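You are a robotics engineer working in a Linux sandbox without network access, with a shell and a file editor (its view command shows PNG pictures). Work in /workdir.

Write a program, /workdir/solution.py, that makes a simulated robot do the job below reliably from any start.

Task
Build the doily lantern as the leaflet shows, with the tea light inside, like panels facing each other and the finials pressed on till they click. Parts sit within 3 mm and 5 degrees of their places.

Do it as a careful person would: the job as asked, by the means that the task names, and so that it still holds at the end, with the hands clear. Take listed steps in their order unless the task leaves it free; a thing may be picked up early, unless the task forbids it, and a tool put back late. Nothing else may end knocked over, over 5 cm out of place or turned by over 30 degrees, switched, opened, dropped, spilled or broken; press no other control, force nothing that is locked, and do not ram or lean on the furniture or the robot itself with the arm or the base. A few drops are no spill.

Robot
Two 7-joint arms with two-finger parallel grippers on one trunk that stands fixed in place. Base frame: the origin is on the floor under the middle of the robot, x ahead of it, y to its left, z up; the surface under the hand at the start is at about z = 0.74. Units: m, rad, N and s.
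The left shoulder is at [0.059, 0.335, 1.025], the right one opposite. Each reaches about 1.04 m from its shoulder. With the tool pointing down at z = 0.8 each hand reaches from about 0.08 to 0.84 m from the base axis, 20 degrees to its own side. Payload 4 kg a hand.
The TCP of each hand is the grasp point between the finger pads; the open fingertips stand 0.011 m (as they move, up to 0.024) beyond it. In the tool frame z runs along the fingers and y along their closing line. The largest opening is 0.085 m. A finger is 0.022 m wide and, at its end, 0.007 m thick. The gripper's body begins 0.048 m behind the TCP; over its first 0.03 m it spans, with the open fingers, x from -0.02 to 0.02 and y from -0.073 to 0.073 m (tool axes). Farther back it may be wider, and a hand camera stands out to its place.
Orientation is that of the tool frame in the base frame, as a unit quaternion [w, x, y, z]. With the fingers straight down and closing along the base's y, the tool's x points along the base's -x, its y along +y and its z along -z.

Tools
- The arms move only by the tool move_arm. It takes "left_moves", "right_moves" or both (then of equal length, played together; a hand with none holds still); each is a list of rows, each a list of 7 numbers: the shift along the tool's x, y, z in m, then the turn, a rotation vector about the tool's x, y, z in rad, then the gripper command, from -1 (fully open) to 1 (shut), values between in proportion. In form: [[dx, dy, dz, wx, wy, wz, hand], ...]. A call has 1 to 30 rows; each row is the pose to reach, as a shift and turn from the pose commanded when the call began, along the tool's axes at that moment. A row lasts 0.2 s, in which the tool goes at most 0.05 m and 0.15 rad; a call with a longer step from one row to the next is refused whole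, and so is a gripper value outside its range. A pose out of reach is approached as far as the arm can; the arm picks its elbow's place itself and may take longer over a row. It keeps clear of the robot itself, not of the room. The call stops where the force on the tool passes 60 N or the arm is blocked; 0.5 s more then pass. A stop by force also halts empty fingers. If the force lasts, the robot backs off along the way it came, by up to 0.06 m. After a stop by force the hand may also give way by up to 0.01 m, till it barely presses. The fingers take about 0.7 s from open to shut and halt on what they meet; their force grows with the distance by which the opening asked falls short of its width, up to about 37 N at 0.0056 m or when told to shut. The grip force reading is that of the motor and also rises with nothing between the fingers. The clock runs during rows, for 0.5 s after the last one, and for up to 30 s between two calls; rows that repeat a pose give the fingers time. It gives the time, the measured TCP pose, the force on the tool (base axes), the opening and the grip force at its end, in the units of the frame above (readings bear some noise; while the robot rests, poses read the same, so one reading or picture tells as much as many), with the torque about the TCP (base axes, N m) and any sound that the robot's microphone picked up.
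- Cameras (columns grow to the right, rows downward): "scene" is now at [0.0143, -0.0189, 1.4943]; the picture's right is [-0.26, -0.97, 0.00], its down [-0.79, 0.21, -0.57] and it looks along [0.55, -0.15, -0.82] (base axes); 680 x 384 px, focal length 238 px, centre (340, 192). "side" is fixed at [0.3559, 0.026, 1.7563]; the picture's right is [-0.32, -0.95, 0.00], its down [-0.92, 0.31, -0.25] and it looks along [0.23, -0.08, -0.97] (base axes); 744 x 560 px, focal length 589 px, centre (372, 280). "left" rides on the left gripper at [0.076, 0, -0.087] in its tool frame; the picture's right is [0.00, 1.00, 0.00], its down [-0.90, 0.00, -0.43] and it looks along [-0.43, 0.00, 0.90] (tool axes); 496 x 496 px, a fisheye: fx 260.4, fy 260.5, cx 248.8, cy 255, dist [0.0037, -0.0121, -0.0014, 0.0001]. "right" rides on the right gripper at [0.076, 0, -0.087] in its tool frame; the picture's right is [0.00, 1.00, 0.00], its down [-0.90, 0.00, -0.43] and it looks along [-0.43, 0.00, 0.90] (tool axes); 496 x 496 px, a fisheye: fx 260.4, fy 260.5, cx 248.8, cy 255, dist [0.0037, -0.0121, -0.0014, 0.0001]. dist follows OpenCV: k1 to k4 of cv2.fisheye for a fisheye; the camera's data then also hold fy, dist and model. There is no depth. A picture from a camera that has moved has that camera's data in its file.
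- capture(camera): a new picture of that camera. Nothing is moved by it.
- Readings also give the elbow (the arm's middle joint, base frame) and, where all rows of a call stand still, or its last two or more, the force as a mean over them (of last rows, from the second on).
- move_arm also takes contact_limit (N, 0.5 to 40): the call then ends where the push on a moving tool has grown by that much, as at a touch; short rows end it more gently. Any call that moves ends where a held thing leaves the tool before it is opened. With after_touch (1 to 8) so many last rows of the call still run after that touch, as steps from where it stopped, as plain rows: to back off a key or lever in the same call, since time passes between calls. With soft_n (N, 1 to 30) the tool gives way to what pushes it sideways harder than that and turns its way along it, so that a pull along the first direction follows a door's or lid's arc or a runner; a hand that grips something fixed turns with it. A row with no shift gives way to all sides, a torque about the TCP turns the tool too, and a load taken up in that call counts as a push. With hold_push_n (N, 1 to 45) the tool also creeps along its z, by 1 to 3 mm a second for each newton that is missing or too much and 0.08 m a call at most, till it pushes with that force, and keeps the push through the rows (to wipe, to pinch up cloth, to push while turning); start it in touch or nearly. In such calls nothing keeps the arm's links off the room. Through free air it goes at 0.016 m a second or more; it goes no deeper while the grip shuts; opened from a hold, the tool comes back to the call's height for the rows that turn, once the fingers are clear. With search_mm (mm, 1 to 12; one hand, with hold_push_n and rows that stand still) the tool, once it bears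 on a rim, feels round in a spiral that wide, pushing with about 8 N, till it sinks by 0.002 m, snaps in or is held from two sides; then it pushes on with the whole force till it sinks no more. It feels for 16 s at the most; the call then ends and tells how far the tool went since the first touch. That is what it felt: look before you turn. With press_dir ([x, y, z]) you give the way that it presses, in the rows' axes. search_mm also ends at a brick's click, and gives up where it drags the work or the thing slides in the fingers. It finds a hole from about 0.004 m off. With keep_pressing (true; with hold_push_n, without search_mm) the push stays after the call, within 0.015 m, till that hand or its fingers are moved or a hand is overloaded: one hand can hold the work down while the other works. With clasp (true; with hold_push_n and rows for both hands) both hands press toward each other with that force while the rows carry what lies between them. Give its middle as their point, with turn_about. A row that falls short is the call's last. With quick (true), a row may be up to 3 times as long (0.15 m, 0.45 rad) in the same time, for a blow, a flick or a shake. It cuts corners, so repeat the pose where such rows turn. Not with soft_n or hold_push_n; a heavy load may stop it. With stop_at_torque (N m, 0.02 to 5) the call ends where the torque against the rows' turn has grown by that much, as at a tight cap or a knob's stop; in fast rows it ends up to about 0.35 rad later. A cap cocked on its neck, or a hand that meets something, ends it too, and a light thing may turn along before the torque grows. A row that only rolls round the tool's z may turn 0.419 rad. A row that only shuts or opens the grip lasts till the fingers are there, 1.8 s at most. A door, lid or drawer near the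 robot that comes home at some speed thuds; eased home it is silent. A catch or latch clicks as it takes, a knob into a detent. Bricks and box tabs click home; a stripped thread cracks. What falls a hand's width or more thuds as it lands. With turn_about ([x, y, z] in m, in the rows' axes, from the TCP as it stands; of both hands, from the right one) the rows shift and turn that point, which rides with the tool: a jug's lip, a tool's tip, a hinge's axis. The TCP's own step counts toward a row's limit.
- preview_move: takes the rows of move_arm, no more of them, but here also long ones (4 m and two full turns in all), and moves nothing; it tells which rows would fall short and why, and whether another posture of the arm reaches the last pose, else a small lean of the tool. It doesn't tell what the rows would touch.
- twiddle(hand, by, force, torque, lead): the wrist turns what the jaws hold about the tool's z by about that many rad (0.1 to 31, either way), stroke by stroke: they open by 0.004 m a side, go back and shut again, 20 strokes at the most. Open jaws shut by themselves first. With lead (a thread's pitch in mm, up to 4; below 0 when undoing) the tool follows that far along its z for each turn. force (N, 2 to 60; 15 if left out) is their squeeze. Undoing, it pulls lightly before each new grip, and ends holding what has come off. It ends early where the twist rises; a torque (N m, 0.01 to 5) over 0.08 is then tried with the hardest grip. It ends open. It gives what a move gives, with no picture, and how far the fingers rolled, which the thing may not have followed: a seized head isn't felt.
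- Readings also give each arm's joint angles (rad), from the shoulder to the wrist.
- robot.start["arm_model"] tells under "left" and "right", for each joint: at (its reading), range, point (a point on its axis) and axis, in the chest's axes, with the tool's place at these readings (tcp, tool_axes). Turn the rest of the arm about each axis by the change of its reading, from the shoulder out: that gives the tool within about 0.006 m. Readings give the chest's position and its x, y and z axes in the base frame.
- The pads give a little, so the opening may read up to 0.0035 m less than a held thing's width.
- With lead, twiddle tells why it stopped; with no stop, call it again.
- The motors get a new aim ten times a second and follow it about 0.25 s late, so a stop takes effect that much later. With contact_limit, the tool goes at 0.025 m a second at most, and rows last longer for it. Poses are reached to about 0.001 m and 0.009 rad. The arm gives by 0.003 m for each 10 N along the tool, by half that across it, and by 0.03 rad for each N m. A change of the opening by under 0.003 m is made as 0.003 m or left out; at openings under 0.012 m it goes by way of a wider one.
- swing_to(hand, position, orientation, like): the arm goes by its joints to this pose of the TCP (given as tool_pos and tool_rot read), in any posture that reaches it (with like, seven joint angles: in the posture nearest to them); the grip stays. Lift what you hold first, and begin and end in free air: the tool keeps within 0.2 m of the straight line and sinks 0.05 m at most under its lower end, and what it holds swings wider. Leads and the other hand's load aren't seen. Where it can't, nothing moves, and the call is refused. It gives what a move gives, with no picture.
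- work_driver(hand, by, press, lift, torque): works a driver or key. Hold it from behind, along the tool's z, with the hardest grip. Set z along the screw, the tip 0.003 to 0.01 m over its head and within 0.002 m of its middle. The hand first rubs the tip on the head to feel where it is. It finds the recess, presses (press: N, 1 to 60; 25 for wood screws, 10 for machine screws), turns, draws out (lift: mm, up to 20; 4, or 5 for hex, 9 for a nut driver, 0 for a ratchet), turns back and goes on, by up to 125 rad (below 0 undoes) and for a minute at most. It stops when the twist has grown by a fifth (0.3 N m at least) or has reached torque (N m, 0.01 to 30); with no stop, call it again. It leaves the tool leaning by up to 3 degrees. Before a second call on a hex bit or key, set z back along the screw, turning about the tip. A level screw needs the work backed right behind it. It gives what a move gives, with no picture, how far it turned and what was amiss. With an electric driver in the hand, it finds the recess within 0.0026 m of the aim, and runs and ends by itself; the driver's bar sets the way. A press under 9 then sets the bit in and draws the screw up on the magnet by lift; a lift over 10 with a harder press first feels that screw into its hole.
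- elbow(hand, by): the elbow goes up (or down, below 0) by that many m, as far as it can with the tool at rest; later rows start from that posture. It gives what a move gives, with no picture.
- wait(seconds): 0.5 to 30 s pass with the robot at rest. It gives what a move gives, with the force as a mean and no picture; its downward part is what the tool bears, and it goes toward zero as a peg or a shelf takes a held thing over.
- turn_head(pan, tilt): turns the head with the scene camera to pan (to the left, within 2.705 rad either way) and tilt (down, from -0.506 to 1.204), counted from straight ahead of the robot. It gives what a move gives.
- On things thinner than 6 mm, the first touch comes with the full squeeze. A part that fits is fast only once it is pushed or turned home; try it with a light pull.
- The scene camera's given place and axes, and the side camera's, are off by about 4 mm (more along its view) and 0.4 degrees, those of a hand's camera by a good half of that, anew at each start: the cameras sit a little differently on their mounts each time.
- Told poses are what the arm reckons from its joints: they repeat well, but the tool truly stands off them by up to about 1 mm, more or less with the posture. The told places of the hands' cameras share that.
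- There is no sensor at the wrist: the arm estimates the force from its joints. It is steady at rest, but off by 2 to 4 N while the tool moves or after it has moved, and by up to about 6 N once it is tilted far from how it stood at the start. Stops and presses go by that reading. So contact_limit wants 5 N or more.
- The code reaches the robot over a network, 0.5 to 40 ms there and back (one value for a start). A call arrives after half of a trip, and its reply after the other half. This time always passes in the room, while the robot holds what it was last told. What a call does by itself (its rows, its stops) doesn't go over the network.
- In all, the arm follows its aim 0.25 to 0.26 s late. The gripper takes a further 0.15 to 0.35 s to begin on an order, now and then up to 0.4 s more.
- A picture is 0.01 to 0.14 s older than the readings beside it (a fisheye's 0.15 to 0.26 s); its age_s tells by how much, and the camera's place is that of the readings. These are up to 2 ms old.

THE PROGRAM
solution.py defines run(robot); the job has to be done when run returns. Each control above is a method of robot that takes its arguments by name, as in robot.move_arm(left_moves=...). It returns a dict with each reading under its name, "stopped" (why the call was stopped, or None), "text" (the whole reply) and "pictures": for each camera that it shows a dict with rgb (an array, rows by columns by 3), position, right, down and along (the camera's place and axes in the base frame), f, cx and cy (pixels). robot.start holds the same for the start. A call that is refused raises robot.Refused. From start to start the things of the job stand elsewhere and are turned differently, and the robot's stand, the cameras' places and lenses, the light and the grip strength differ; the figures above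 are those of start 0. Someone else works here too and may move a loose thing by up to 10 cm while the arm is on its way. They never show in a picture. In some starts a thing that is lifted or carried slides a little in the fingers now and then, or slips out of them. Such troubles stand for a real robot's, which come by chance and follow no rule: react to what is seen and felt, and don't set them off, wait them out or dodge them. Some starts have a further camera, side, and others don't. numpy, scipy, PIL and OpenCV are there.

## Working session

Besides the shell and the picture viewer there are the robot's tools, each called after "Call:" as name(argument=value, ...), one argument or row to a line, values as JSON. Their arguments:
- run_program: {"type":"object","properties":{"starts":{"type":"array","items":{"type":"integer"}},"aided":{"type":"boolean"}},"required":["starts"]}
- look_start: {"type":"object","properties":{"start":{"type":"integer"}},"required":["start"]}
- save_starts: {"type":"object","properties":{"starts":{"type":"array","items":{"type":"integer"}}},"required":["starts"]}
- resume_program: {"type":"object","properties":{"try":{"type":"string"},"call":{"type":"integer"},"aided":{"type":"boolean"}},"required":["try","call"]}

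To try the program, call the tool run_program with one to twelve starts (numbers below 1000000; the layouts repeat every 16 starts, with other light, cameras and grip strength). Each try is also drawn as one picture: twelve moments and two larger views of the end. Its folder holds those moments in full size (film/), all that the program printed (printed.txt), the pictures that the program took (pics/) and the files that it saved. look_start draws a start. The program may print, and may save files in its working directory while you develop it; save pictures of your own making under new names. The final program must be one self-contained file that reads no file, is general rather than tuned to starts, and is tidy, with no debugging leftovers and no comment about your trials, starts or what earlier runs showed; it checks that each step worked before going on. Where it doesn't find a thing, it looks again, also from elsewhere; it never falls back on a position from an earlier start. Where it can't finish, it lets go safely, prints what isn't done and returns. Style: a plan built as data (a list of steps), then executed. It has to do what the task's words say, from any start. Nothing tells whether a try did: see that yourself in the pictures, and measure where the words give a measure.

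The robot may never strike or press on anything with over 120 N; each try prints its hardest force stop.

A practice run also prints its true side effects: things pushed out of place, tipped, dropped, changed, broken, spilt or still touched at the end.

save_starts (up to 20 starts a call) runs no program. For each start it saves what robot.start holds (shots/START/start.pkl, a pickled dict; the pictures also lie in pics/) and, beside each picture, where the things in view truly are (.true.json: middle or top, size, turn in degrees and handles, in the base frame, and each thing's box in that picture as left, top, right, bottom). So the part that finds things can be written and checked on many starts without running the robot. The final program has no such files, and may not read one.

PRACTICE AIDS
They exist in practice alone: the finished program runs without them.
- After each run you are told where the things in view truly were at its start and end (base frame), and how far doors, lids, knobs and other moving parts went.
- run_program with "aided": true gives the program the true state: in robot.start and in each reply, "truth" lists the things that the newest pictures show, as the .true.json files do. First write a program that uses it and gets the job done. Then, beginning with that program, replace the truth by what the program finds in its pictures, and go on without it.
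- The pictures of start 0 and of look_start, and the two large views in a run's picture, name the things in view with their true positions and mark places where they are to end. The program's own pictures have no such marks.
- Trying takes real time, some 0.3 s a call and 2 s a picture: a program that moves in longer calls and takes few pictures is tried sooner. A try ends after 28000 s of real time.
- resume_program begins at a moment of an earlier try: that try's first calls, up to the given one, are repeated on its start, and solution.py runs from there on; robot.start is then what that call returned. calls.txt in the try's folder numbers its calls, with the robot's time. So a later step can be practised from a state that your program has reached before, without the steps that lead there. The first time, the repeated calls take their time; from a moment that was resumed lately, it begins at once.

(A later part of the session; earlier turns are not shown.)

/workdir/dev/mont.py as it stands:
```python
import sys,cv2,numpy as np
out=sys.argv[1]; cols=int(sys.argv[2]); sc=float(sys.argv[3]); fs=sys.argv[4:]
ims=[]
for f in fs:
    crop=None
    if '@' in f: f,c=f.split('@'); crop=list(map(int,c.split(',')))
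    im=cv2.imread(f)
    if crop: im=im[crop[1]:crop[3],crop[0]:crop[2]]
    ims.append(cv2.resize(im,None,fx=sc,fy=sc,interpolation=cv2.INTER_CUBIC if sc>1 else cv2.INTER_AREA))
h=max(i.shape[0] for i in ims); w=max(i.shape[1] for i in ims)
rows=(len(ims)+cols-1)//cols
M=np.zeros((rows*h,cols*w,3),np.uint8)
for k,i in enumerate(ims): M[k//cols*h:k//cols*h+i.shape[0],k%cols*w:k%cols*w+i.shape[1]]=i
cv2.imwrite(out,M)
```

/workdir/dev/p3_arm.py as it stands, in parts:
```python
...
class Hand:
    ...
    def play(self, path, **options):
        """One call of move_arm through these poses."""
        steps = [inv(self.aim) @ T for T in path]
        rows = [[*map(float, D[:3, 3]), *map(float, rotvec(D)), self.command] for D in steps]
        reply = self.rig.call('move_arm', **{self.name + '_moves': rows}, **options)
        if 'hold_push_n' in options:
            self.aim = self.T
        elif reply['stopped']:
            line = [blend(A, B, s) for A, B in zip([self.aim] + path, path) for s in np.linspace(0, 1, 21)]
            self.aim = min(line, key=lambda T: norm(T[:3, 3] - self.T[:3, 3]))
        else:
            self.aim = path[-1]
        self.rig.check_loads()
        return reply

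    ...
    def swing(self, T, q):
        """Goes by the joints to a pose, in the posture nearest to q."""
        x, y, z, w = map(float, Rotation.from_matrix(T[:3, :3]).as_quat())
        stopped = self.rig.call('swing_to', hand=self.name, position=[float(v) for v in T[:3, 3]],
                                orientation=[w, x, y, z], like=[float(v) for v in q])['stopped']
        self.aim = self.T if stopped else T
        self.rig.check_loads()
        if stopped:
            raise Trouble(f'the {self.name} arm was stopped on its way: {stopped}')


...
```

Call:
run_program(
  starts=[54,55,56,57,58,59],
)

```text
start 54: the program ran to its end; ended at 985 s after 557 calls; force stops 0; side effects: none; picture: runs/033_start54/film.png
truly, at the start (base frame, m): lantern base middle [0.399, -0.071, 0.757], turned 172.0 degrees; lantern post middle [0.76, 0.159, 0.819], turned 64.0 degrees; lantern post middle [0.739, 0.116, 0.819], turned 64.0 degrees; lantern post middle [0.717, 0.073, 0.819], turned -26.0 degrees; lantern post middle [0.696, 0.03, 0.819], turned -116.0 degrees; tea light middle [0.449, -0.295, 0.758], turned 141.0 degrees; doily panel middle [0.576, 0.112, 0.799], turned -3.0 degrees; doily panel middle [0.572, 0.036, 0.799], turned -3.0 degrees; doily panel middle [0.574, 0.074, 0.799], turned -3.0 degrees; doily panel middle [0.57, -0.001, 0.799], turned -3.0 degrees; lantern roof middle [0.655, -0.36, 0.764], turned 25.0 degrees; brass finial middle [0.704, -0.138, 0.748], turned 84.0 degrees; brass finial middle [0.459, -0.397, 0.748], turned -68.0 degrees; brass finial middle [0.709, -0.199, 0.748], turned 61.0 degrees; brass finial middle [0.505, -0.158, 0.748], turned 58.0 degrees; panel rack middle [0.573, 0.058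, 0.749], turned -93.0 degrees
truly, at the end (base frame, m): lantern base middle [0.41, 0.014, 0.757], turned 90.0 degrees; lantern post middle [0.364, 0.06, 0.822], turned -90.0 degrees; lantern post middle [0.364, -0.032, 0.822], turned 0.0 degrees; lantern post middle [0.456, 0.06, 0.822], turned -180.0 degrees; lantern post middle [0.456, -0.032, 0.822], turned 90.0 degrees; tea light middle [0.41, 0.014, 0.786], turned -74.0 degrees; doily panel middle [0.456, 0.014, 0.822], turned -90.0 degrees; doily panel middle [0.41, 0.06, 0.822], turned 0.0 degrees; doily panel middle [0.364, 0.013, 0.822], turned -90.0 degrees; doily panel middle [0.41, -0.032, 0.822], turned 1.0 degrees; lantern roof middle [0.411, 0.014, 0.902], turned 90.0 degrees; brass finial middle [0.364, -0.032, 0.897], turned -60.0 degrees; brass finial middle [0.456, -0.032, 0.897], turned -74.0 degrees; brass finial middle [0.364, 0.06, 0.897], turned 44.0 degrees; brass finial middle [0.456, 0.06, 0.897], turned 76.0 degrees; letter o block middle [0.51, 0.36, 0.756], turned -84.0 degrees
The lantern is built.

start 55: the program ran to its end; ended at 1416 s after 686 calls; force stops 0; side effects: none; picture: runs/033_start55/film.png
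truly, at the start (base frame, m): lantern base middle [0.618, 0.049, 0.757], turned 93.0 degrees; lantern post middle [0.683, 0.308, 0.819], turned 76.0 degrees; lantern post middle [0.672, 0.262, 0.819], turned 76.0 degrees; lantern post middle [0.66, 0.215, 0.819], turned -14.0 degrees; lantern post middle [0.649, 0.168, 0.819], turned -104.0 degrees; tea light middle [0.536, -0.114, 0.758], turned 49.0 degrees; doily panel middle [0.491, 0.28, 0.799], turned 17.0 degrees; doily panel middle [0.514, 0.207, 0.799], turned 17.0 degrees; doily panel middle [0.503, 0.244, 0.799], turned 17.0 degrees; doily panel middle [0.525, 0.171, 0.799], turned 17.0 degrees; lantern roof middle [0.668, -0.201, 0.764], turned -89.0 degrees; brass finial middle [0.404, -0.09, 0.748], turned -35.0 degrees; brass finial middle [0.516, -0.034, 0.748], turned 24.0 degrees; brass finial middle [0.748, 0.09, 0.748], turned 35.0 degrees; brass finial middle [0.431, -0.014, 0.748], turned 173.0 degrees; letter l block middle [0.51, 0.455, 0.756], turned -97.0 degrees
truly, at the end (base frame, m): lantern base middle [0.485, -0.255, 0.757], turned 180.0 degrees; lantern post middle [0.439, -0.209, 0.822], turned -90.0 degrees; lantern post middle [0.439, -0.301, 0.822], turned 0.0 degrees; lantern post middle [0.531, -0.209, 0.822], turned 180.0 degrees; lantern post middle [0.531, -0.301, 0.822], turned 90.0 degrees; tea light middle [0.485, -0.255, 0.786], turned -106.0 degrees; doily panel middle [0.439, -0.255, 0.822], turned 90.0 degrees; doily panel middle [0.485, -0.209, 0.822], turned 180.0 degrees; doily panel middle [0.531, -0.255, 0.822], turned -90.0 degrees; doily panel middle [0.485, -0.302, 0.822], turned -180.0 degrees; lantern roof middle [0.485, -0.255, 0.902], turned 180.0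 degrees; brass finial middle [0.531, -0.301, 0.897], turned -122.0 degrees; brass finial middle [0.438, -0.301, 0.897], turned 150.0 degrees; brass finial middle [0.439, -0.209, 0.897], turned -152.0 degrees; brass finial middle [0.531, -0.209, 0.897], turned 121.0 degrees; letter l block middle [0.51, 0.455, 0.756], turned -97.0 degrees
Trying again, because the base slipped out of the fingers.
Trying again, because the post slipped out of the fingers.
Trying again, because the roof slipped out of the fingers.
Trying again, because the finial is not where it was.
The lantern is built.

start 56: the program ran to its end; ended at 1247 s after 624 calls; force stops 0; side effects: none; picture: runs/033_start56/film.png
truly, at the start (base frame, m): lantern base middle [0.591, -0.032, 0.757], turned -87.0 degrees; lantern post middle [0.736, 0.203, 0.819], turned 106.0 degrees; lantern post middle [0.75, 0.157, 0.819], turned 106.0 degrees; lantern post middle [0.763, 0.111, 0.819], turned 16.0 degrees; lantern post middle [0.776, 0.065, 0.819], turned -74.0 degrees; tea light middle [0.735, -0.034, 0.758], turned 8.0 degrees; doily panel middle [0.569, 0.247, 0.799], turned 11.0 degrees; doily panel middle [0.584, 0.173, 0.799], turned 11.0 degrees; doily panel middle [0.577, 0.21, 0.799], turned 11.0 degrees; doily panel middle [0.592, 0.136, 0.799], turned 11.0 degrees; lantern roof middle [0.648, -0.334, 0.764], turned -2.0 degrees; brass finial middle [0.412, -0.037, 0.748], turned 86.0 degrees; brass finial middle [0.479, -0.204, 0.748], turned -65.0 degrees; brass finial middle [0.466, -0.06, 0.748], turned 134.0 degrees; brass finial middle [0.686, -0.113, 0.748], turned -111.0 degrees; letter l block middle [0.51, 0.405, 0.756], turned -97.0 degrees
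truly, at the end (base frame, m): lantern base middle [0.591, -0.032, 0.757], turned -87.0 degrees; lantern post middle [0.64, -0.075, 0.822], turned 93.0 degrees; lantern post middle [0.635, 0.017, 0.822], turned -177.0 degrees; lantern post middle [0.548, -0.08, 0.822], turned 3.0 degrees; lantern post middle [0.543, 0.012, 0.822], turned -87.0 degrees; tea light middle [0.591, -0.032, 0.786], turned 97.0 degrees; doily panel middle [0.638, -0.03, 0.822], turned -87.0 degrees; doily panel middle [0.589, 0.015, 0.822], turned -177.0 degrees; doily panel middle [0.545, -0.034, 0.822], turned 93.0 degrees; doily panel middle [0.594, -0.077, 0.822], turned 3.0 degrees; lantern roof middle [0.592, -0.031, 0.902], turned 3.0 degrees; brass finial middle [0.64, -0.075, 0.897], turned -87.0 degrees; brass finial middle [0.548, -0.08, 0.897], turned 40.0 degrees; brass finial middle [0.635, 0.017, 0.897], turned 95.0 degrees; brass finial middle [0.543, 0.012, 0.897], turned -173.0 degrees; letter l block middle [0.51, 0.405, 0.756], turned -97.0 degrees
Trying again, because the tea light slipped out of the fingers.
Trying again, because the finial slipped out of the fingers.
Trying again, because the finial slipped out of the fingers.
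The lantern is built.

start 57: the program ran to its end; ended at 1397 s after 722 calls; force stops 0; side effects: none; picture: runs/033_start57/film.png
truly, at the start (base frame, m): lantern base middle [0.468, -0.173, 0.757], turned 4.0 degrees; lantern post middle [0.787, 0.211, 0.819], turned 57.0 degrees; lantern post middle [0.76, 0.171, 0.819], turned 57.0 degrees; lantern post middle [0.734, 0.131, 0.819], turned -33.0 degrees; lantern post middle [0.708, 0.09, 0.819], turned -123.0 degrees; tea light middle [0.775, 0.02, 0.758], turned -171.0 degrees; doily panel middle [0.601, 0.1, 0.799], turned -17.0 degrees; doily panel middle [0.58, 0.027, 0.799], turned -17.0 degrees; doily panel middle [0.591, 0.063, 0.799], turned -17.0 degrees; doily panel middle [0.569, -0.009, 0.799], turned -17.0 degrees; lantern roof middle [0.603, -0.416, 0.764], turned 160.0 degrees; brass finial middle [0.67, -0.204, 0.748], turned 16.0 degrees; brass finial middle [0.699, -0.11, 0.748], turned 12.0 degrees; brass finial middle [0.716, -0.209, 0.748], turned 4.0 degrees; brass finial middle [0.684, -0.022, 0.748], turned -47.0 degrees; panel rack middle [0.586, 0.048, 0.749], turned -107.0 degrees
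truly, at the end (base frame, m): lantern base middle [0.468, -0.174, 0.757], turned 4.0 degrees; lantern post middle [0.419, -0.131, 0.822], turned -86.0 degrees; lantern post middle [0.426, -0.223, 0.822], turned 4.0 degrees; lantern post middle [0.511, -0.124, 0.822], turned -176.0 degrees; lantern post middle [0.518, -0.216, 0.822], turned 94.0 degrees; tea light middle [0.468, -0.174, 0.786], turned -76.0 degrees; doily panel middle [0.423, -0.176, 0.822], turned -86.0 degrees; doily panel middle [0.465, -0.128, 0.822], turned -176.0 degrees; doily panel middle [0.514, -0.17, 0.822], turned -86.0 degrees; doily panel middle [0.472, -0.22, 0.822], turned 4.0 degrees; lantern roof middle [0.469, -0.174, 0.902], turned -86.0 degrees; brass finial middle [0.419, -0.131, 0.897], turned 93.0 degrees; brass finial middle [0.426, -0.223, 0.897], turned -87.0 degrees; brass finial middle [0.518, -0.216, 0.897], turned -160.0 degrees; brass finial middle [0.511, -0.124, 0.897], turned -27.0 degrees; letter l block middle [0.56, 0.355, 0.756], turned -97.0 degrees
Trying again, because the finial is not where it was.
Trying again, because the finial slipped out of the fingers.
Trying again, because the finial slipped out of the fingers.
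The lantern is built.

start 58: the program ran to its end; ended at 2069 s after 885 calls; force stops 0; side effects: lantern finial1 on the floor; picture: runs/033_start58/film.png
truly, at the start (base frame, m): lantern base middle [0.764, -0.032, 0.757], turned 176.0 degrees; lantern post middle [0.731, 0.261, 0.819], turned 94.0 degrees; lantern post middle [0.734, 0.213, 0.819], turned 94.0 degrees; lantern post middle [0.737, 0.166, 0.819], turned 4.0 degrees; lantern post middle [0.741, 0.118, 0.819], turned -86.0 degrees; tea light middle [0.631, -0.202, 0.758], turned -56.0 degrees; doily panel middle [0.528, 0.198, 0.799], turned 21.0 degrees; doily panel middle [0.556, 0.127, 0.799], turned 21.0 degrees; doily panel middle [0.542, 0.162, 0.799], turned 21.0 degrees; doily panel middle [0.569, 0.091, 0.799], turned 21.0 degrees; lantern roof middle [0.767, -0.227, 0.764], turned 30.0 degrees; brass finial middle [0.521, -0.356, 0.748], turned 22.0 degrees; brass finial middle [0.543, -0.03, 0.748], turned 122.0 degrees; brass finial middle [0.586, -0.141, 0.748], turned 43.0 degrees; brass finial middle [0.542, -0.297, 0.748], turned -45.0 degrees; letter l block middle [0.61, 0.355, 0.756], turned -97.0 degrees
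truly, at the end (base frame, m): lantern base middle [0.41, -0.06, 0.757], turned 91.0 degrees; lantern post middle [0.456, -0.105, 0.822], turned 91.0 degrees; lantern post middle [0.456, -0.013, 0.822], turned -179.0 degrees; lantern post middle [0.364, -0.106, 0.822], turned 1.0 degrees; lantern post middle [0.363, -0.014, 0.822], turned -89.0 degrees; tea light middle [0.409, -0.06, 0.786], turned -87.0 degrees; doily panel middle [0.456, -0.059, 0.823], turned -89.0 degrees; doily panel middle [0.41, -0.014, 0.822], turned 1.0 degrees; doily panel middle [0.364, -0.06, 0.823], turned 91.0 degrees; doily panel middle [0.411, -0.106, 0.822], turned -179.0 degrees; lantern roof middle [0.41, -0.06, 0.902], turned -89.0 degrees; brass finial middle [0.456, -0.013, 0.897], turned 140.0 degrees; brass finial middle [0.794, -0.671, 0.008], turned -100.0 degrees; brass finial middle [0.364, -0.107, 0.897], turned -61.0 degrees; brass finial middle [0.456, -0.105, 0.897], turned -73.0 degrees; letter l block middle [0.61, 0.355, 0.756], turned -97.0 degrees
Trying again, because the pink panel does not sit in its place.
Trying again, because the finial slipped out of the fingers.
Trying again, because the finial was not found again.
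Trying again, because the finial was not found again.
Trying again, because the finial was not found again.
Trying again, because the finial was not found again.
Trying again, because the finial was not found again.
Trying again, because the finial was not found again.
Trying again, because the finial was not found again.
Trying again, because the finial was not found again.
Trying again, because the finial was not found again.
Trying again, because the finial was not found again.
Stopped, because the finial was not found again. Not done: press on a finial; take the hands away

start 59: the program ran to its end; ended at 1110 s after 614 calls; force stops 0; side effects: none; picture: runs/033_start59/film.png
truly, at the start (base frame, m): lantern base middle [0.411, -0.054, 0.757], turned 45.0 degrees; lantern post middle [0.728, 0.231, 0.819], turned 70.0 degrees; lantern post middle [0.711, 0.186, 0.819], turned 70.0 degrees; lantern post middle [0.695, 0.141, 0.819], turned -20.0 degrees; lantern post middle [0.678, 0.096, 0.819], turned -110.0 degrees; tea light middle [0.518, -0.328, 0.758], turned 153.0 degrees; doily panel middle [0.574, 0.222, 0.799], turned -15.0 degrees; doily panel middle [0.555, 0.148, 0.799], turned -15.0 degrees; doily panel middle [0.565, 0.185, 0.799], turned -15.0 degrees; doily panel middle [0.545, 0.111, 0.799], turned -15.0 degrees; lantern roof middle [0.729, -0.264, 0.764], turned 63.0 degrees; brass finial middle [0.62, -0.054, 0.748], turned 98.0 degrees; brass finial middle [0.382, -0.258, 0.748], turned 108.0 degrees; brass finial middle [0.633, -0.129, 0.748], turned 104.0 degrees; brass finial middle [0.598, -0.172, 0.748], turned 46.0 degrees; panel rack middle [0.561, 0.169, 0.749], turned -105.0 degrees
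truly, at the end (base frame, m): lantern base middle [0.441, -0.045, 0.757], turned 90.0 degrees; lantern post middle [0.395, 0.002, 0.822], turned -90.0 degrees; lantern post middle [0.395, -0.091, 0.822], turned 0.0 degrees; lantern post middle [0.487, 0.001, 0.822], turned 180.0 degrees; lantern post middle [0.487, -0.091, 0.822], turned 90.0 degrees; tea light middle [0.441, -0.045, 0.786], turned -155.0 degrees; doily panel middle [0.487, -0.045, 0.823], turned 90.0 degrees; doily panel middle [0.441, 0.001, 0.823], turned 0.0 degrees; doily panel middle [0.395, -0.045, 0.823], turned -90.0 degrees; doily panel middle [0.441, -0.091, 0.823], turned -180.0 degrees; lantern roof middle [0.441, -0.045, 0.902], turned -90.0 degrees; brass finial middle [0.487, 0.001, 0.897], turned 75.0 degrees; brass finial middle [0.394, 0.002, 0.897], turned 75.0 degrees; brass finial middle [0.487, -0.091, 0.897], turned -74.0 degrees; brass finial middle [0.395, -0.091, 0.897], turned -53.0 degrees; letter l block middle [0.56, 0.355, 0.756], turned -97.0 degrees
Trying again, because the roof is not where it was.
The lantern is built.
```

```bash
cd /workdir; awk '{print $1,$2,$4}' runs/033_start58/calls.txt | sed -n '535,600p' | sed 's/move_arm/m/;s/swing_to/S/;s/capture/C/' | tr '\n' ';'; echo; ls runs/033_start58/pics | grep png | awk -F_ '$1>560 && $1<680' | tr '\n' ' '; ls runs/033_start58/film
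```

```text
535 977.8 m;536 980.3 S;537 982.3 S;538 986.4 S;539 986.5 C;540 987.2 m;541 995.2 S;542 995.2 C;543 996.0 m;544 999.0 S;545 999.0 C;546 1003.7 S;547 1009.0 S;548 1009.0 C;549 1012.3 S;550 1012.3 C;551 1024.3 S;552 1024.3 C;553 1027.4 S;554 1030.3 S;555 1030.3 C;556 1035.2 S;557 1040.6 S;558 1040.6 C;559 1044.6 S;560 1044.6 C;561 1052.3 S;562 1059.5 S;563 1059.6 C;564 1063.2 S;565 1066.5 S;566 1066.5 C;567 1070.5 m;568 1073.5 S;569 1073.6 C;570 1074.3 m;571 1081.4 S;572 1081.4 C;573 1082.2 m;574 1084.8 S;575 1084.8 C;576 1089.8 S;577 1100.3 S;578 1100.3 C;579 1103.6 S;580 1103.6 C;581 1115.6 S;582 1115.6 C;583 1118.7 S;584 1121.6 S;585 1121.6 C;586 1126.4 S;587 1130.5 S;588 1130.5 C;589 1134.5 S;590 1134.5 C;591 1142.1 S;592 1149.4 S;593 1149.4 C;594 1153.0 S;595 1156.3 S;596 1156.3 C;597 1160.2 m;598 1164.7 S;599 1164.7 C;600 1165.4 m;
576_left.png 590_right.png 593_right.png 596_right.png 599_left.png 601_left.png 603_left.png 606_left.png 610_right.png 612_right.png 615_right.png 618_right.png 621_right.png 624_right.png 627_right.png 631_left.png 633_left.png 635_left.png 638_left.png 641_right.png 643_right.png 646_right.png 649_right.png 653_right.png 656_right.png 659_right.png 663_left.png 665_left.png 667_left.png 670_left.png 673_right.png 676_right.png 679_right.png 00_0s.png
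01_76s.png
02_126s.png
03_205s.png
04_327s.png
05_463s.png
06_718s.png
07_935s.png
08_1160s.png
09_1446s.png
10_1697s.png
11_2069s.png
```

```bash
cd /workdir; awk '{print $1,$2,$4}' runs/033_start58/calls.txt | sed -n '500,535p' | sed 's/move_arm/m/;s/swing_to/S/;s/capture/C/' | tr '\n' ';'; echo; cd runs/033_start58/pics; F=$(ls *.png | awk -F_ '$1>=555 && $1<=603' | head -8); echo $F; python /workdir/dev/mont.py /tmp/a.png 4 0.62 $F
```

```text
500 916.8 m;501 917.5 m;502 918.3 m;503 920.0 m;504 921.7 m;505 922.9 m;506 924.8 m;507 924.8 C;508 924.8 C;509 926.6 m;510 929.5 S;511 932.1 S;512 934.5 S;513 936.2 m;514 938.4 m;515 940.5 m;516 941.7 m;517 942.4 m;518 943.6 m;519 945.7 m;520 946.8 m;521 947.9 m;522 950.8 m;523 955.0 S;524 958.4 S;525 960.7 S;526 960.7 C;527 962.2 m;528 964.1 m;529 966.2 m;530 967.1 m;531 968.7 m;532 969.7 m;533 973.1 S;534 976.0 m;535 977.8 m;
556_right.png 557_left.png 576_left.png 590_right.png 593_right.png 596_right.png 599_left.png 601_left.png
```

View /tmp/a.png

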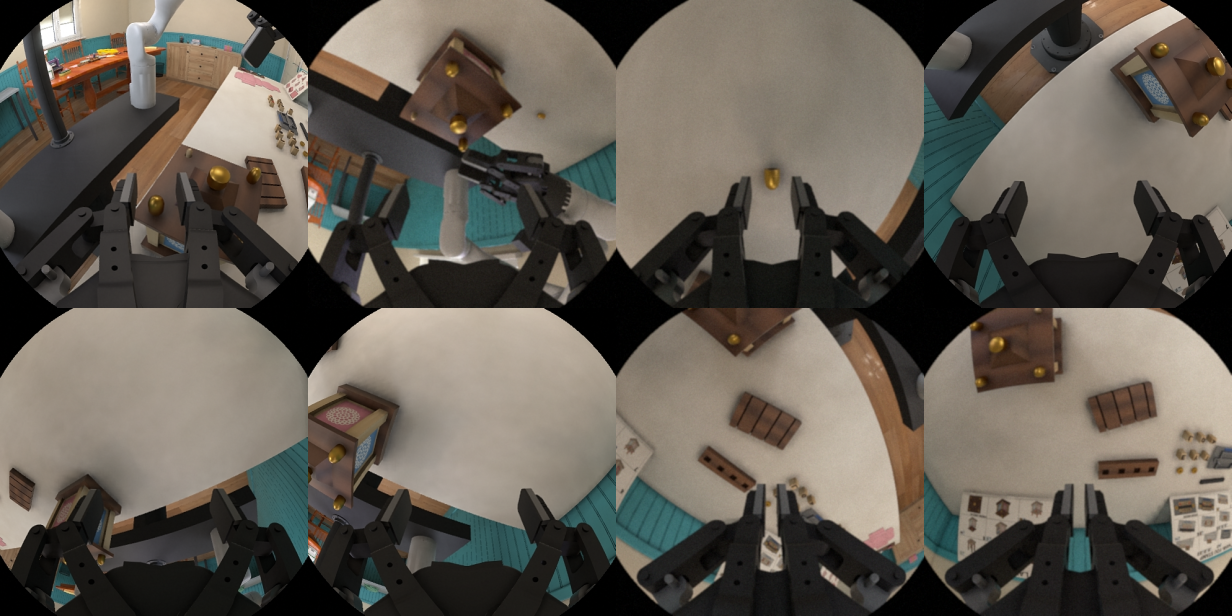

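```bash
cd /workdir; cmp solution.py dev/bak9/final_solution.py && echo same; wc -l solution.py; ls
```

```text
same
2415 solution.py
dev
pics
runs
shots
solution.py
start0
```

Call:
run_program(
  starts=[60,61,62,63,64,65],
)

```text
start 60: the program ran to its end; ended at 1036 s after 567 calls; force stops 0; side effects: none; picture: runs/034_start60/film.png
truly, at the start (base frame, m): lantern base middle [0.567, -0.085, 0.757], turned -61.0 degrees; lantern post middle [0.732, 0.228, 0.819], turned 72.0 degrees; lantern post middle [0.717, 0.182, 0.819], turned 72.0 degrees; lantern post middle [0.702, 0.137, 0.819], turned -18.0 degrees; lantern post middle [0.686, 0.091, 0.819], turned -108.0 degrees; tea light middle [0.723, -0.085, 0.758], turned -123.0 degrees; doily panel middle [0.511, 0.206, 0.799], turned 31.0 degrees; doily panel middle [0.551, 0.141, 0.799], turned 31.0 degrees; doily panel middle [0.531, 0.174, 0.799], turned 31.0 degrees; doily panel middle [0.571, 0.109, 0.799], turned 31.0 degrees; lantern roof middle [0.568, -0.424, 0.764], turned -140.0 degrees; brass finial middle [0.717, -0.217, 0.748], turned -162.0 degrees; brass finial middle [0.692, -0.157, 0.748], turned 147.0 degrees; brass finial middle [0.73, -0.008, 0.748], turned -64.0 degrees; brass finial middle [0.485, -0.255, 0.748], turned -175.0 degrees; panel rack middle [0.539, 0.16, 0.749], turned -59.0 degrees
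truly, at the end (base frame, m): lantern base middle [0.485, -0.075, 0.757], turned -90.0 degrees; lantern post middle [0.439, -0.028, 0.822], turned -90.0 degrees; lantern post middle [0.439, -0.12, 0.822], turned 0.0 degrees; lantern post middle [0.531, -0.029, 0.822], turned 180.0 degrees; lantern post middle [0.531, -0.121, 0.822], turned 90.0 degrees; tea light middle [0.485, -0.074, 0.786], turned 17.0 degrees; doily panel middle [0.439, -0.074, 0.822], turned 90.0 degrees; doily panel middle [0.485, -0.028, 0.822], turned 0.0 degrees; doily panel middle [0.531, -0.075, 0.822], turned 90.0 degrees; doily panel middle [0.485, -0.121, 0.822], turned 180.0 degrees; lantern roof middle [0.485, -0.074, 0.902], turned 0.0 degrees; brass finial middle [0.531, -0.029, 0.897], turned 135.0 degrees; brass finial middle [0.531, -0.121, 0.897], turned -90.0 degrees; brass finial middle [0.439, -0.028, 0.897], turned 150.0 degrees; brass finial middle [0.439, -0.12, 0.897], turned -91.0 degrees; letter l block middle [0.56, 0.355, 0.756], turned -97.0 degrees
The lantern is built.

start 61: the program ran to its end; ended at 978 s after 549 calls; force stops 0; side effects: none; picture: runs/034_start61/film.png
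truly, at the start (base frame, m): lantern base middle [0.52, -0.043, 0.757], turned 178.0 degrees; lantern post middle [0.732, 0.201, 0.819], turned 117.0 degrees; lantern post middle [0.754, 0.159, 0.819], turned 117.0 degrees; lantern post middle [0.776, 0.116, 0.819], turned 27.0 degrees; lantern post middle [0.798, 0.073, 0.819], turned -63.0 degrees; tea light middle [0.495, -0.184, 0.758], turned 118.0 degrees; doily panel middle [0.467, 0.232, 0.799], turned 37.0 degrees; doily panel middle [0.512, 0.171, 0.799], turned 37.0 degrees; doily panel middle [0.49, 0.201, 0.799], turned 37.0 degrees; doily panel middle [0.535, 0.14, 0.799], turned 37.0 degrees; lantern roof middle [0.708, -0.211, 0.764], turned 102.0 degrees; brass finial middle [0.673, -0.371, 0.748], turned 70.0 degrees; brass finial middle [0.405, -0.223, 0.748], turned -140.0 degrees; brass finial middle [0.46, -0.239, 0.748], turned 53.0 degrees; brass finial middle [0.63, -0.099, 0.748], turned 145.0 degrees; panel rack middle [0.499, 0.189, 0.749], turned -53.0 degrees
truly, at the end (base frame, m): lantern base middle [0.455, -0.045, 0.757], turned 0.0 degrees; lantern post middle [0.502, -0.091, 0.822], turned 90.0 degrees; lantern post middle [0.501, 0.001, 0.822], turned -180.0 degrees; lantern post middle [0.409, -0.091, 0.822], turned 0.0 degrees; lantern post middle [0.409, 0.001, 0.823], turned -90.0 degrees; tea light middle [0.456, -0.045, 0.786], turned 1.0 degrees; doily panel middle [0.502, -0.045, 0.823], turned 90.0 degrees; doily panel middle [0.455, 0.001, 0.823], turned 0.0 degrees; doily panel middle [0.409, -0.046, 0.823], turned -90.0 degrees; doily panel middle [0.456, -0.091, 0.823], turned -180.0 degrees; lantern roof middle [0.455, -0.045, 0.902], turned -90.0 degrees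; brass finial middle [0.502, -0.091, 0.897], turned -90.0 degrees; brass finial middle [0.408, 0.002, 0.897], turned 88.0 degrees; brass finial middle [0.409, -0.091, 0.897], turned -79.0 degrees; brass finial middle [0.501, 0.001, 0.897], turned 75.0 degrees; letter l block middle [0.56, 0.405, 0.756], turned -97.0 degrees
The lantern is built.

start 62: the program ran to its end; ended at 1190 s after 656 calls; force stops 0; side effects: none; picture: runs/034_start62/film.png
truly, at the start (base frame, m): lantern base middle [0.516, -0.161, 0.757], turned -31.0 degrees; lantern post middle [0.685, 0.155, 0.819], turned 110.0 degrees; lantern post middle [0.702, 0.11, 0.819], turned 110.0 degrees; lantern post middle [0.718, 0.065, 0.819], turned 20.0 degrees; lantern post middle [0.734, 0.019, 0.819], turned -70.0 degrees; tea light middle [0.694, -0.065, 0.758], turned -171.0 degrees; doily panel middle [0.528, 0.112, 0.799], turned 17.0 degrees; doily panel middle [0.55, 0.039, 0.799], turned 17.0 degrees; doily panel middle [0.539, 0.075, 0.799], turned 17.0 degrees; doily panel middle [0.561, 0.003, 0.799], turned 17.0 degrees; lantern roof middle [0.681, -0.396, 0.764], turned 178.0 degrees; brass finial middle [0.547, -0.518, 0.748], turned 78.0 degrees; brass finial middle [0.639, -0.154, 0.748], turned -63.0 degrees; brass finial middle [0.658, -0.221, 0.748], turned -19.0 degrees; brass finial middle [0.575, -0.389, 0.748], turned -128.0 degrees; letter l block middle [0.56, 0.255, 0.756], turned -97.0 degrees
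truly, at the end (base frame, m): lantern base middle [0.455, -0.164, 0.757], turned 0.0 degrees; lantern post middle [0.501, -0.21, 0.822], turned 90.0 degrees; lantern post middle [0.501, -0.118, 0.822], turned 180.0 degrees; lantern post middle [0.409, -0.21, 0.822], turned 0.0 degrees; lantern post middle [0.409, -0.118, 0.822], turned -90.0 degrees; tea light middle [0.456, -0.164, 0.786], turned -19.0 degrees; doily panel middle [0.409, -0.164, 0.822], turned -90.0 degrees; doily panel middle [0.455, -0.118, 0.822], turned 0.0 degrees; doily panel middle [0.501, -0.164, 0.822], turned 90.0 degrees; doily panel middle [0.455, -0.21, 0.822], turned 0.0 degrees; lantern roof middle [0.455, -0.164, 0.902], turned 90.0 degrees; brass finial middle [0.501, -0.21, 0.897], turned -74.0 degrees; brass finial middle [0.501, -0.118, 0.897], turned 134.0 degrees; brass finial middle [0.409, -0.118, 0.897], turned 103.0 degrees; brass finial middle [0.409, -0.21, 0.897], turned -77.0 degrees; letter a block middle [0.56, 0.365, 0.756], turned 2.0 degrees
Trying again, because the roof slipped out of the fingers.
Trying again, because the finial slipped out of the fingers.
Trying again, because the finial slipped out of the fingers.
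Trying again, because the finial is not where it was.
The lantern is built.

start 63: the program ran to its end; ended at 1051 s after 590 calls; force stops 0; side effects: none; picture: runs/034_start63/film.png
truly, at the start (base frame, m): lantern base middle [0.601, -0.001, 0.757], turned 19.0 degrees; lantern post middle [0.742, 0.26, 0.819], turned 122.0 degrees; lantern post middle [0.768, 0.219, 0.819], turned 122.0 degrees; lantern post middle [0.793, 0.178, 0.819], turned 32.0 degrees; lantern post middle [0.818, 0.137, 0.819], turned -58.0 degrees; tea light middle [0.408, -0.158, 0.758], turned -161.0 degrees; doily panel middle [0.521, 0.318, 0.799], turned 32.0 degrees; doily panel middle [0.562, 0.254, 0.799], turned 32.0 degrees; doily panel middle [0.542, 0.286, 0.799], turned 32.0 degrees; doily panel middle [0.582, 0.222, 0.799], turned 32.0 degrees; lantern roof middle [0.703, -0.279, 0.764], turned -99.0 degrees; brass finial middle [0.567, -0.2, 0.748], turned 7.0 degrees; brass finial middle [0.518, -0.287, 0.748], turned -64.0 degrees; brass finial middle [0.733, -0.086, 0.748], turned -178.0 degrees; brass finial middle [0.492, -0.03, 0.748], turned -89.0 degrees; panel rack middle [0.55, 0.273, 0.749], turned -58.0 degrees
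truly, at the end (base frame, m): lantern base middle [0.486, -0.03, 0.757], turned -180.0 degrees; lantern post middle [0.532, -0.076, 0.822], turned 90.0 degrees; lantern post middle [0.532, 0.016, 0.822], turned -180.0 degrees; lantern post middle [0.44, -0.076, 0.822], turned 0.0 degrees; lantern post middle [0.44, 0.016, 0.822], turned -90.0 degrees; tea light middle [0.486, -0.03, 0.786], turned 97.0 degrees; doily panel middle [0.532, -0.029, 0.822], turned 90.0 degrees; doily panel middle [0.486, 0.016, 0.822], turned 0.0 degrees; doily panel middle [0.439, -0.03, 0.822], turned 90.0 degrees; doily panel middle [0.486, -0.076, 0.822], turned -180.0 degrees; lantern roof middle [0.486, -0.029, 0.902], turned 90.0 degrees; brass finial middle [0.44, -0.076, 0.897], turned -60.0 degrees; brass finial middle [0.532, -0.076, 0.897], turned -89.0 degrees; brass finial middle [0.44, 0.016, 0.897], turned 163.0 degrees; brass finial middle [0.532, 0.016, 0.897], turned 119.0 degrees; letter l block middle [0.56, 0.455, 0.756], turned -97.0 degrees
Trying again, because the finial is not where it was.
The lantern is built.

start 64: the program ran to its end; ended at 1084 s after 603 calls; force stops 0; side effects: none; picture: runs/034_start64/film.png
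truly, at the start (base frame, m): lantern base middle [0.626, -0.103, 0.757], turned 41.0 degrees; lantern post middle [0.692, 0.212, 0.819], turned 79.0 degrees; lantern post middle [0.682, 0.165, 0.819], turned 79.0 degrees; lantern post middle [0.673, 0.117, 0.819], turned -11.0 degrees; lantern post middle [0.663, 0.07, 0.819], turned -101.0 degrees; tea light middle [0.368, -0.041, 0.758], turned 164.0 degrees; doily panel middle [0.564, 0.157, 0.799], turned -7.0 degrees; doily panel middle [0.555, 0.082, 0.799], turned -7.0 degrees; doily panel middle [0.56, 0.119, 0.799], turned -7.0 degrees; doily panel middle [0.55, 0.044, 0.799], turned -7.0 degrees; lantern roof middle [0.591, -0.419, 0.764], turned -133.0 degrees; brass finial middle [0.64, -0.275, 0.748], turned -36.0 degrees; brass finial middle [0.48, -0.257, 0.748], turned 160.0 degrees; brass finial middle [0.472, -0.056, 0.748], turned -75.0 degrees; brass finial middle [0.724, -0.247, 0.748], turned 25.0 degrees; panel rack middle [0.558, 0.103, 0.749], turned -97.0 degrees
truly, at the end (base frame, m): lantern base middle [0.5, -0.12, 0.757], turned 0.0 degrees; lantern post middle [0.546, -0.074, 0.822], turned -180.0 degrees; lantern post middle [0.454, -0.074, 0.822], turned -90.0 degrees; lantern post middle [0.454, -0.166, 0.822], turned 0.0 degrees; lantern post middle [0.546, -0.166, 0.822], turned 90.0 degrees; tea light middle [0.501, -0.12, 0.786], turned -51.0 degrees; doily panel middle [0.454, -0.12, 0.822], turned 90.0 degrees; doily panel middle [0.5, -0.074, 0.822], turned 180.0 degrees; doily panel middle [0.546, -0.119, 0.822], turned 90.0 degrees; doily panel middle [0.501, -0.166, 0.822], turned 0.0 degrees; lantern roof middle [0.501, -0.12, 0.902], turned -90.0 degrees;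 brass finial middle [0.546, -0.166, 0.897], turned -91.0 degrees; brass finial middle [0.454, -0.166, 0.897], turned -105.0 degrees; brass finial middle [0.546, -0.074, 0.897], turned 120.0 degrees; brass finial middle [0.454, -0.074, 0.897], turned 151.0 degrees; letter l block middle [0.51, 0.355, 0.756], turned -97.0 degrees
The lantern is built.

start 65: the program ran to its end; ended at 966 s after 539 calls; force stops 0; side effects: none; picture: runs/034_start65/film.png
truly, at the start (base frame, m): lantern base middle [0.656, -0.07, 0.757], turned -23.0 degrees; lantern post middle [0.76, 0.255, 0.819], turned 70.0 degrees; lantern post middle [0.743, 0.21, 0.819], turned 70.0 degrees; lantern post middle [0.727, 0.165, 0.819], turned -20.0 degrees; lantern post middle [0.711, 0.119, 0.819], turned -110.0 degrees; tea light middle [0.567, -0.196, 0.758], turned -26.0 degrees; doily panel middle [0.541, 0.177, 0.799], turned -7.0 degrees; doily panel middle [0.531, 0.102, 0.799], turned -7.0 degrees; doily panel middle [0.536, 0.14, 0.799], turned -7.0 degrees; doily panel middle [0.527, 0.064, 0.799], turned -7.0 degrees; lantern roof middle [0.709, -0.294, 0.764], turned 18.0 degrees; brass finial middle [0.771, -0.085, 0.748], turned -128.0 degrees; brass finial middle [0.468, -0.085, 0.748], turned -112.0 degrees; brass finial middle [0.687, -0.185, 0.748], turned -34.0 degrees; brass finial middle [0.502, -0.385, 0.748], turned -137.0 degrees; letter l block middle [0.56, 0.355, 0.756], turned -97.0 degrees
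truly, at the end (base frame, m): lantern base middle [0.455, -0.09, 0.757], turned 0.0 degrees; lantern post middle [0.409, -0.045, 0.822], turned -90.0 degrees; lantern post middle [0.409, -0.136, 0.822], turned 0.0 degrees; lantern post middle [0.501, -0.044, 0.822], turned -180.0 degrees; lantern post middle [0.501, -0.136, 0.822], turned 90.0 degrees; tea light middle [0.455, -0.091, 0.786], turned -26.0 degrees; doily panel middle [0.501, -0.09, 0.822], turned 90.0 degrees; doily panel middle [0.456, -0.044, 0.822], turned 0.0 degrees; doily panel middle [0.409, -0.091, 0.822], turned -90.0 degrees; doily panel middle [0.456, -0.136, 0.822], turned 0.0 degrees; lantern roof middle [0.455, -0.09, 0.902], turned 90.0 degrees; brass finial middle [0.501, -0.044, 0.897], turned 132.0 degrees; brass finial middle [0.409, -0.136, 0.897], turned -58.0 degrees; brass finial middle [0.409, -0.045, 0.897], turned 136.0 degrees; brass finial middle [0.501, -0.136, 0.897], turned -90.0 degrees; letter l block middle [0.56, 0.355, 0.756], turned -97.0 degrees
The lantern is built.
```

```bash
cd /workdir; ls runs/034_start60 runs/034_start60/film; ls runs/034_start60/pics | tail -8; python -c "
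from PIL import Image
print(Image.open('runs/034_start60/film.png').size)"; for s in 60 61 62 63 64 65; do echo $s $(grep -ci 'snap\|click' runs/034_start$s/calls.txt) $(grep -ci thud runs/034_start$s/calls.txt); done; tail -5 runs/034_start60/calls.txt | cut -c1-300
```

```text
runs/034_start60:
calls.txt
film
film.png
pics
printed.txt
solution.py

runs/034_start60/film:
00_0s.png
01_38s.png
02_101s.png
03_127s.png
04_194s.png
05_247s.png
06_353s.png
07_436s.png
08_603s.png
09_745s.png
10_969s.png
11_1036s.png
596_right.json
596_right.png
597_left.json
597_left.png
603_right.json
603_right.png
604_left.json
604_left.png
(1280, 1000)
60 0 0
61 0 0
62 0 0
63 0 0
64 0 0
65 0 0
561 1029.7 s move_arm
562 1030.9 s move_arm
563 1031.6 s move_arm
564 1033.4 s move_arm
565 1036.5 s swing_to
```

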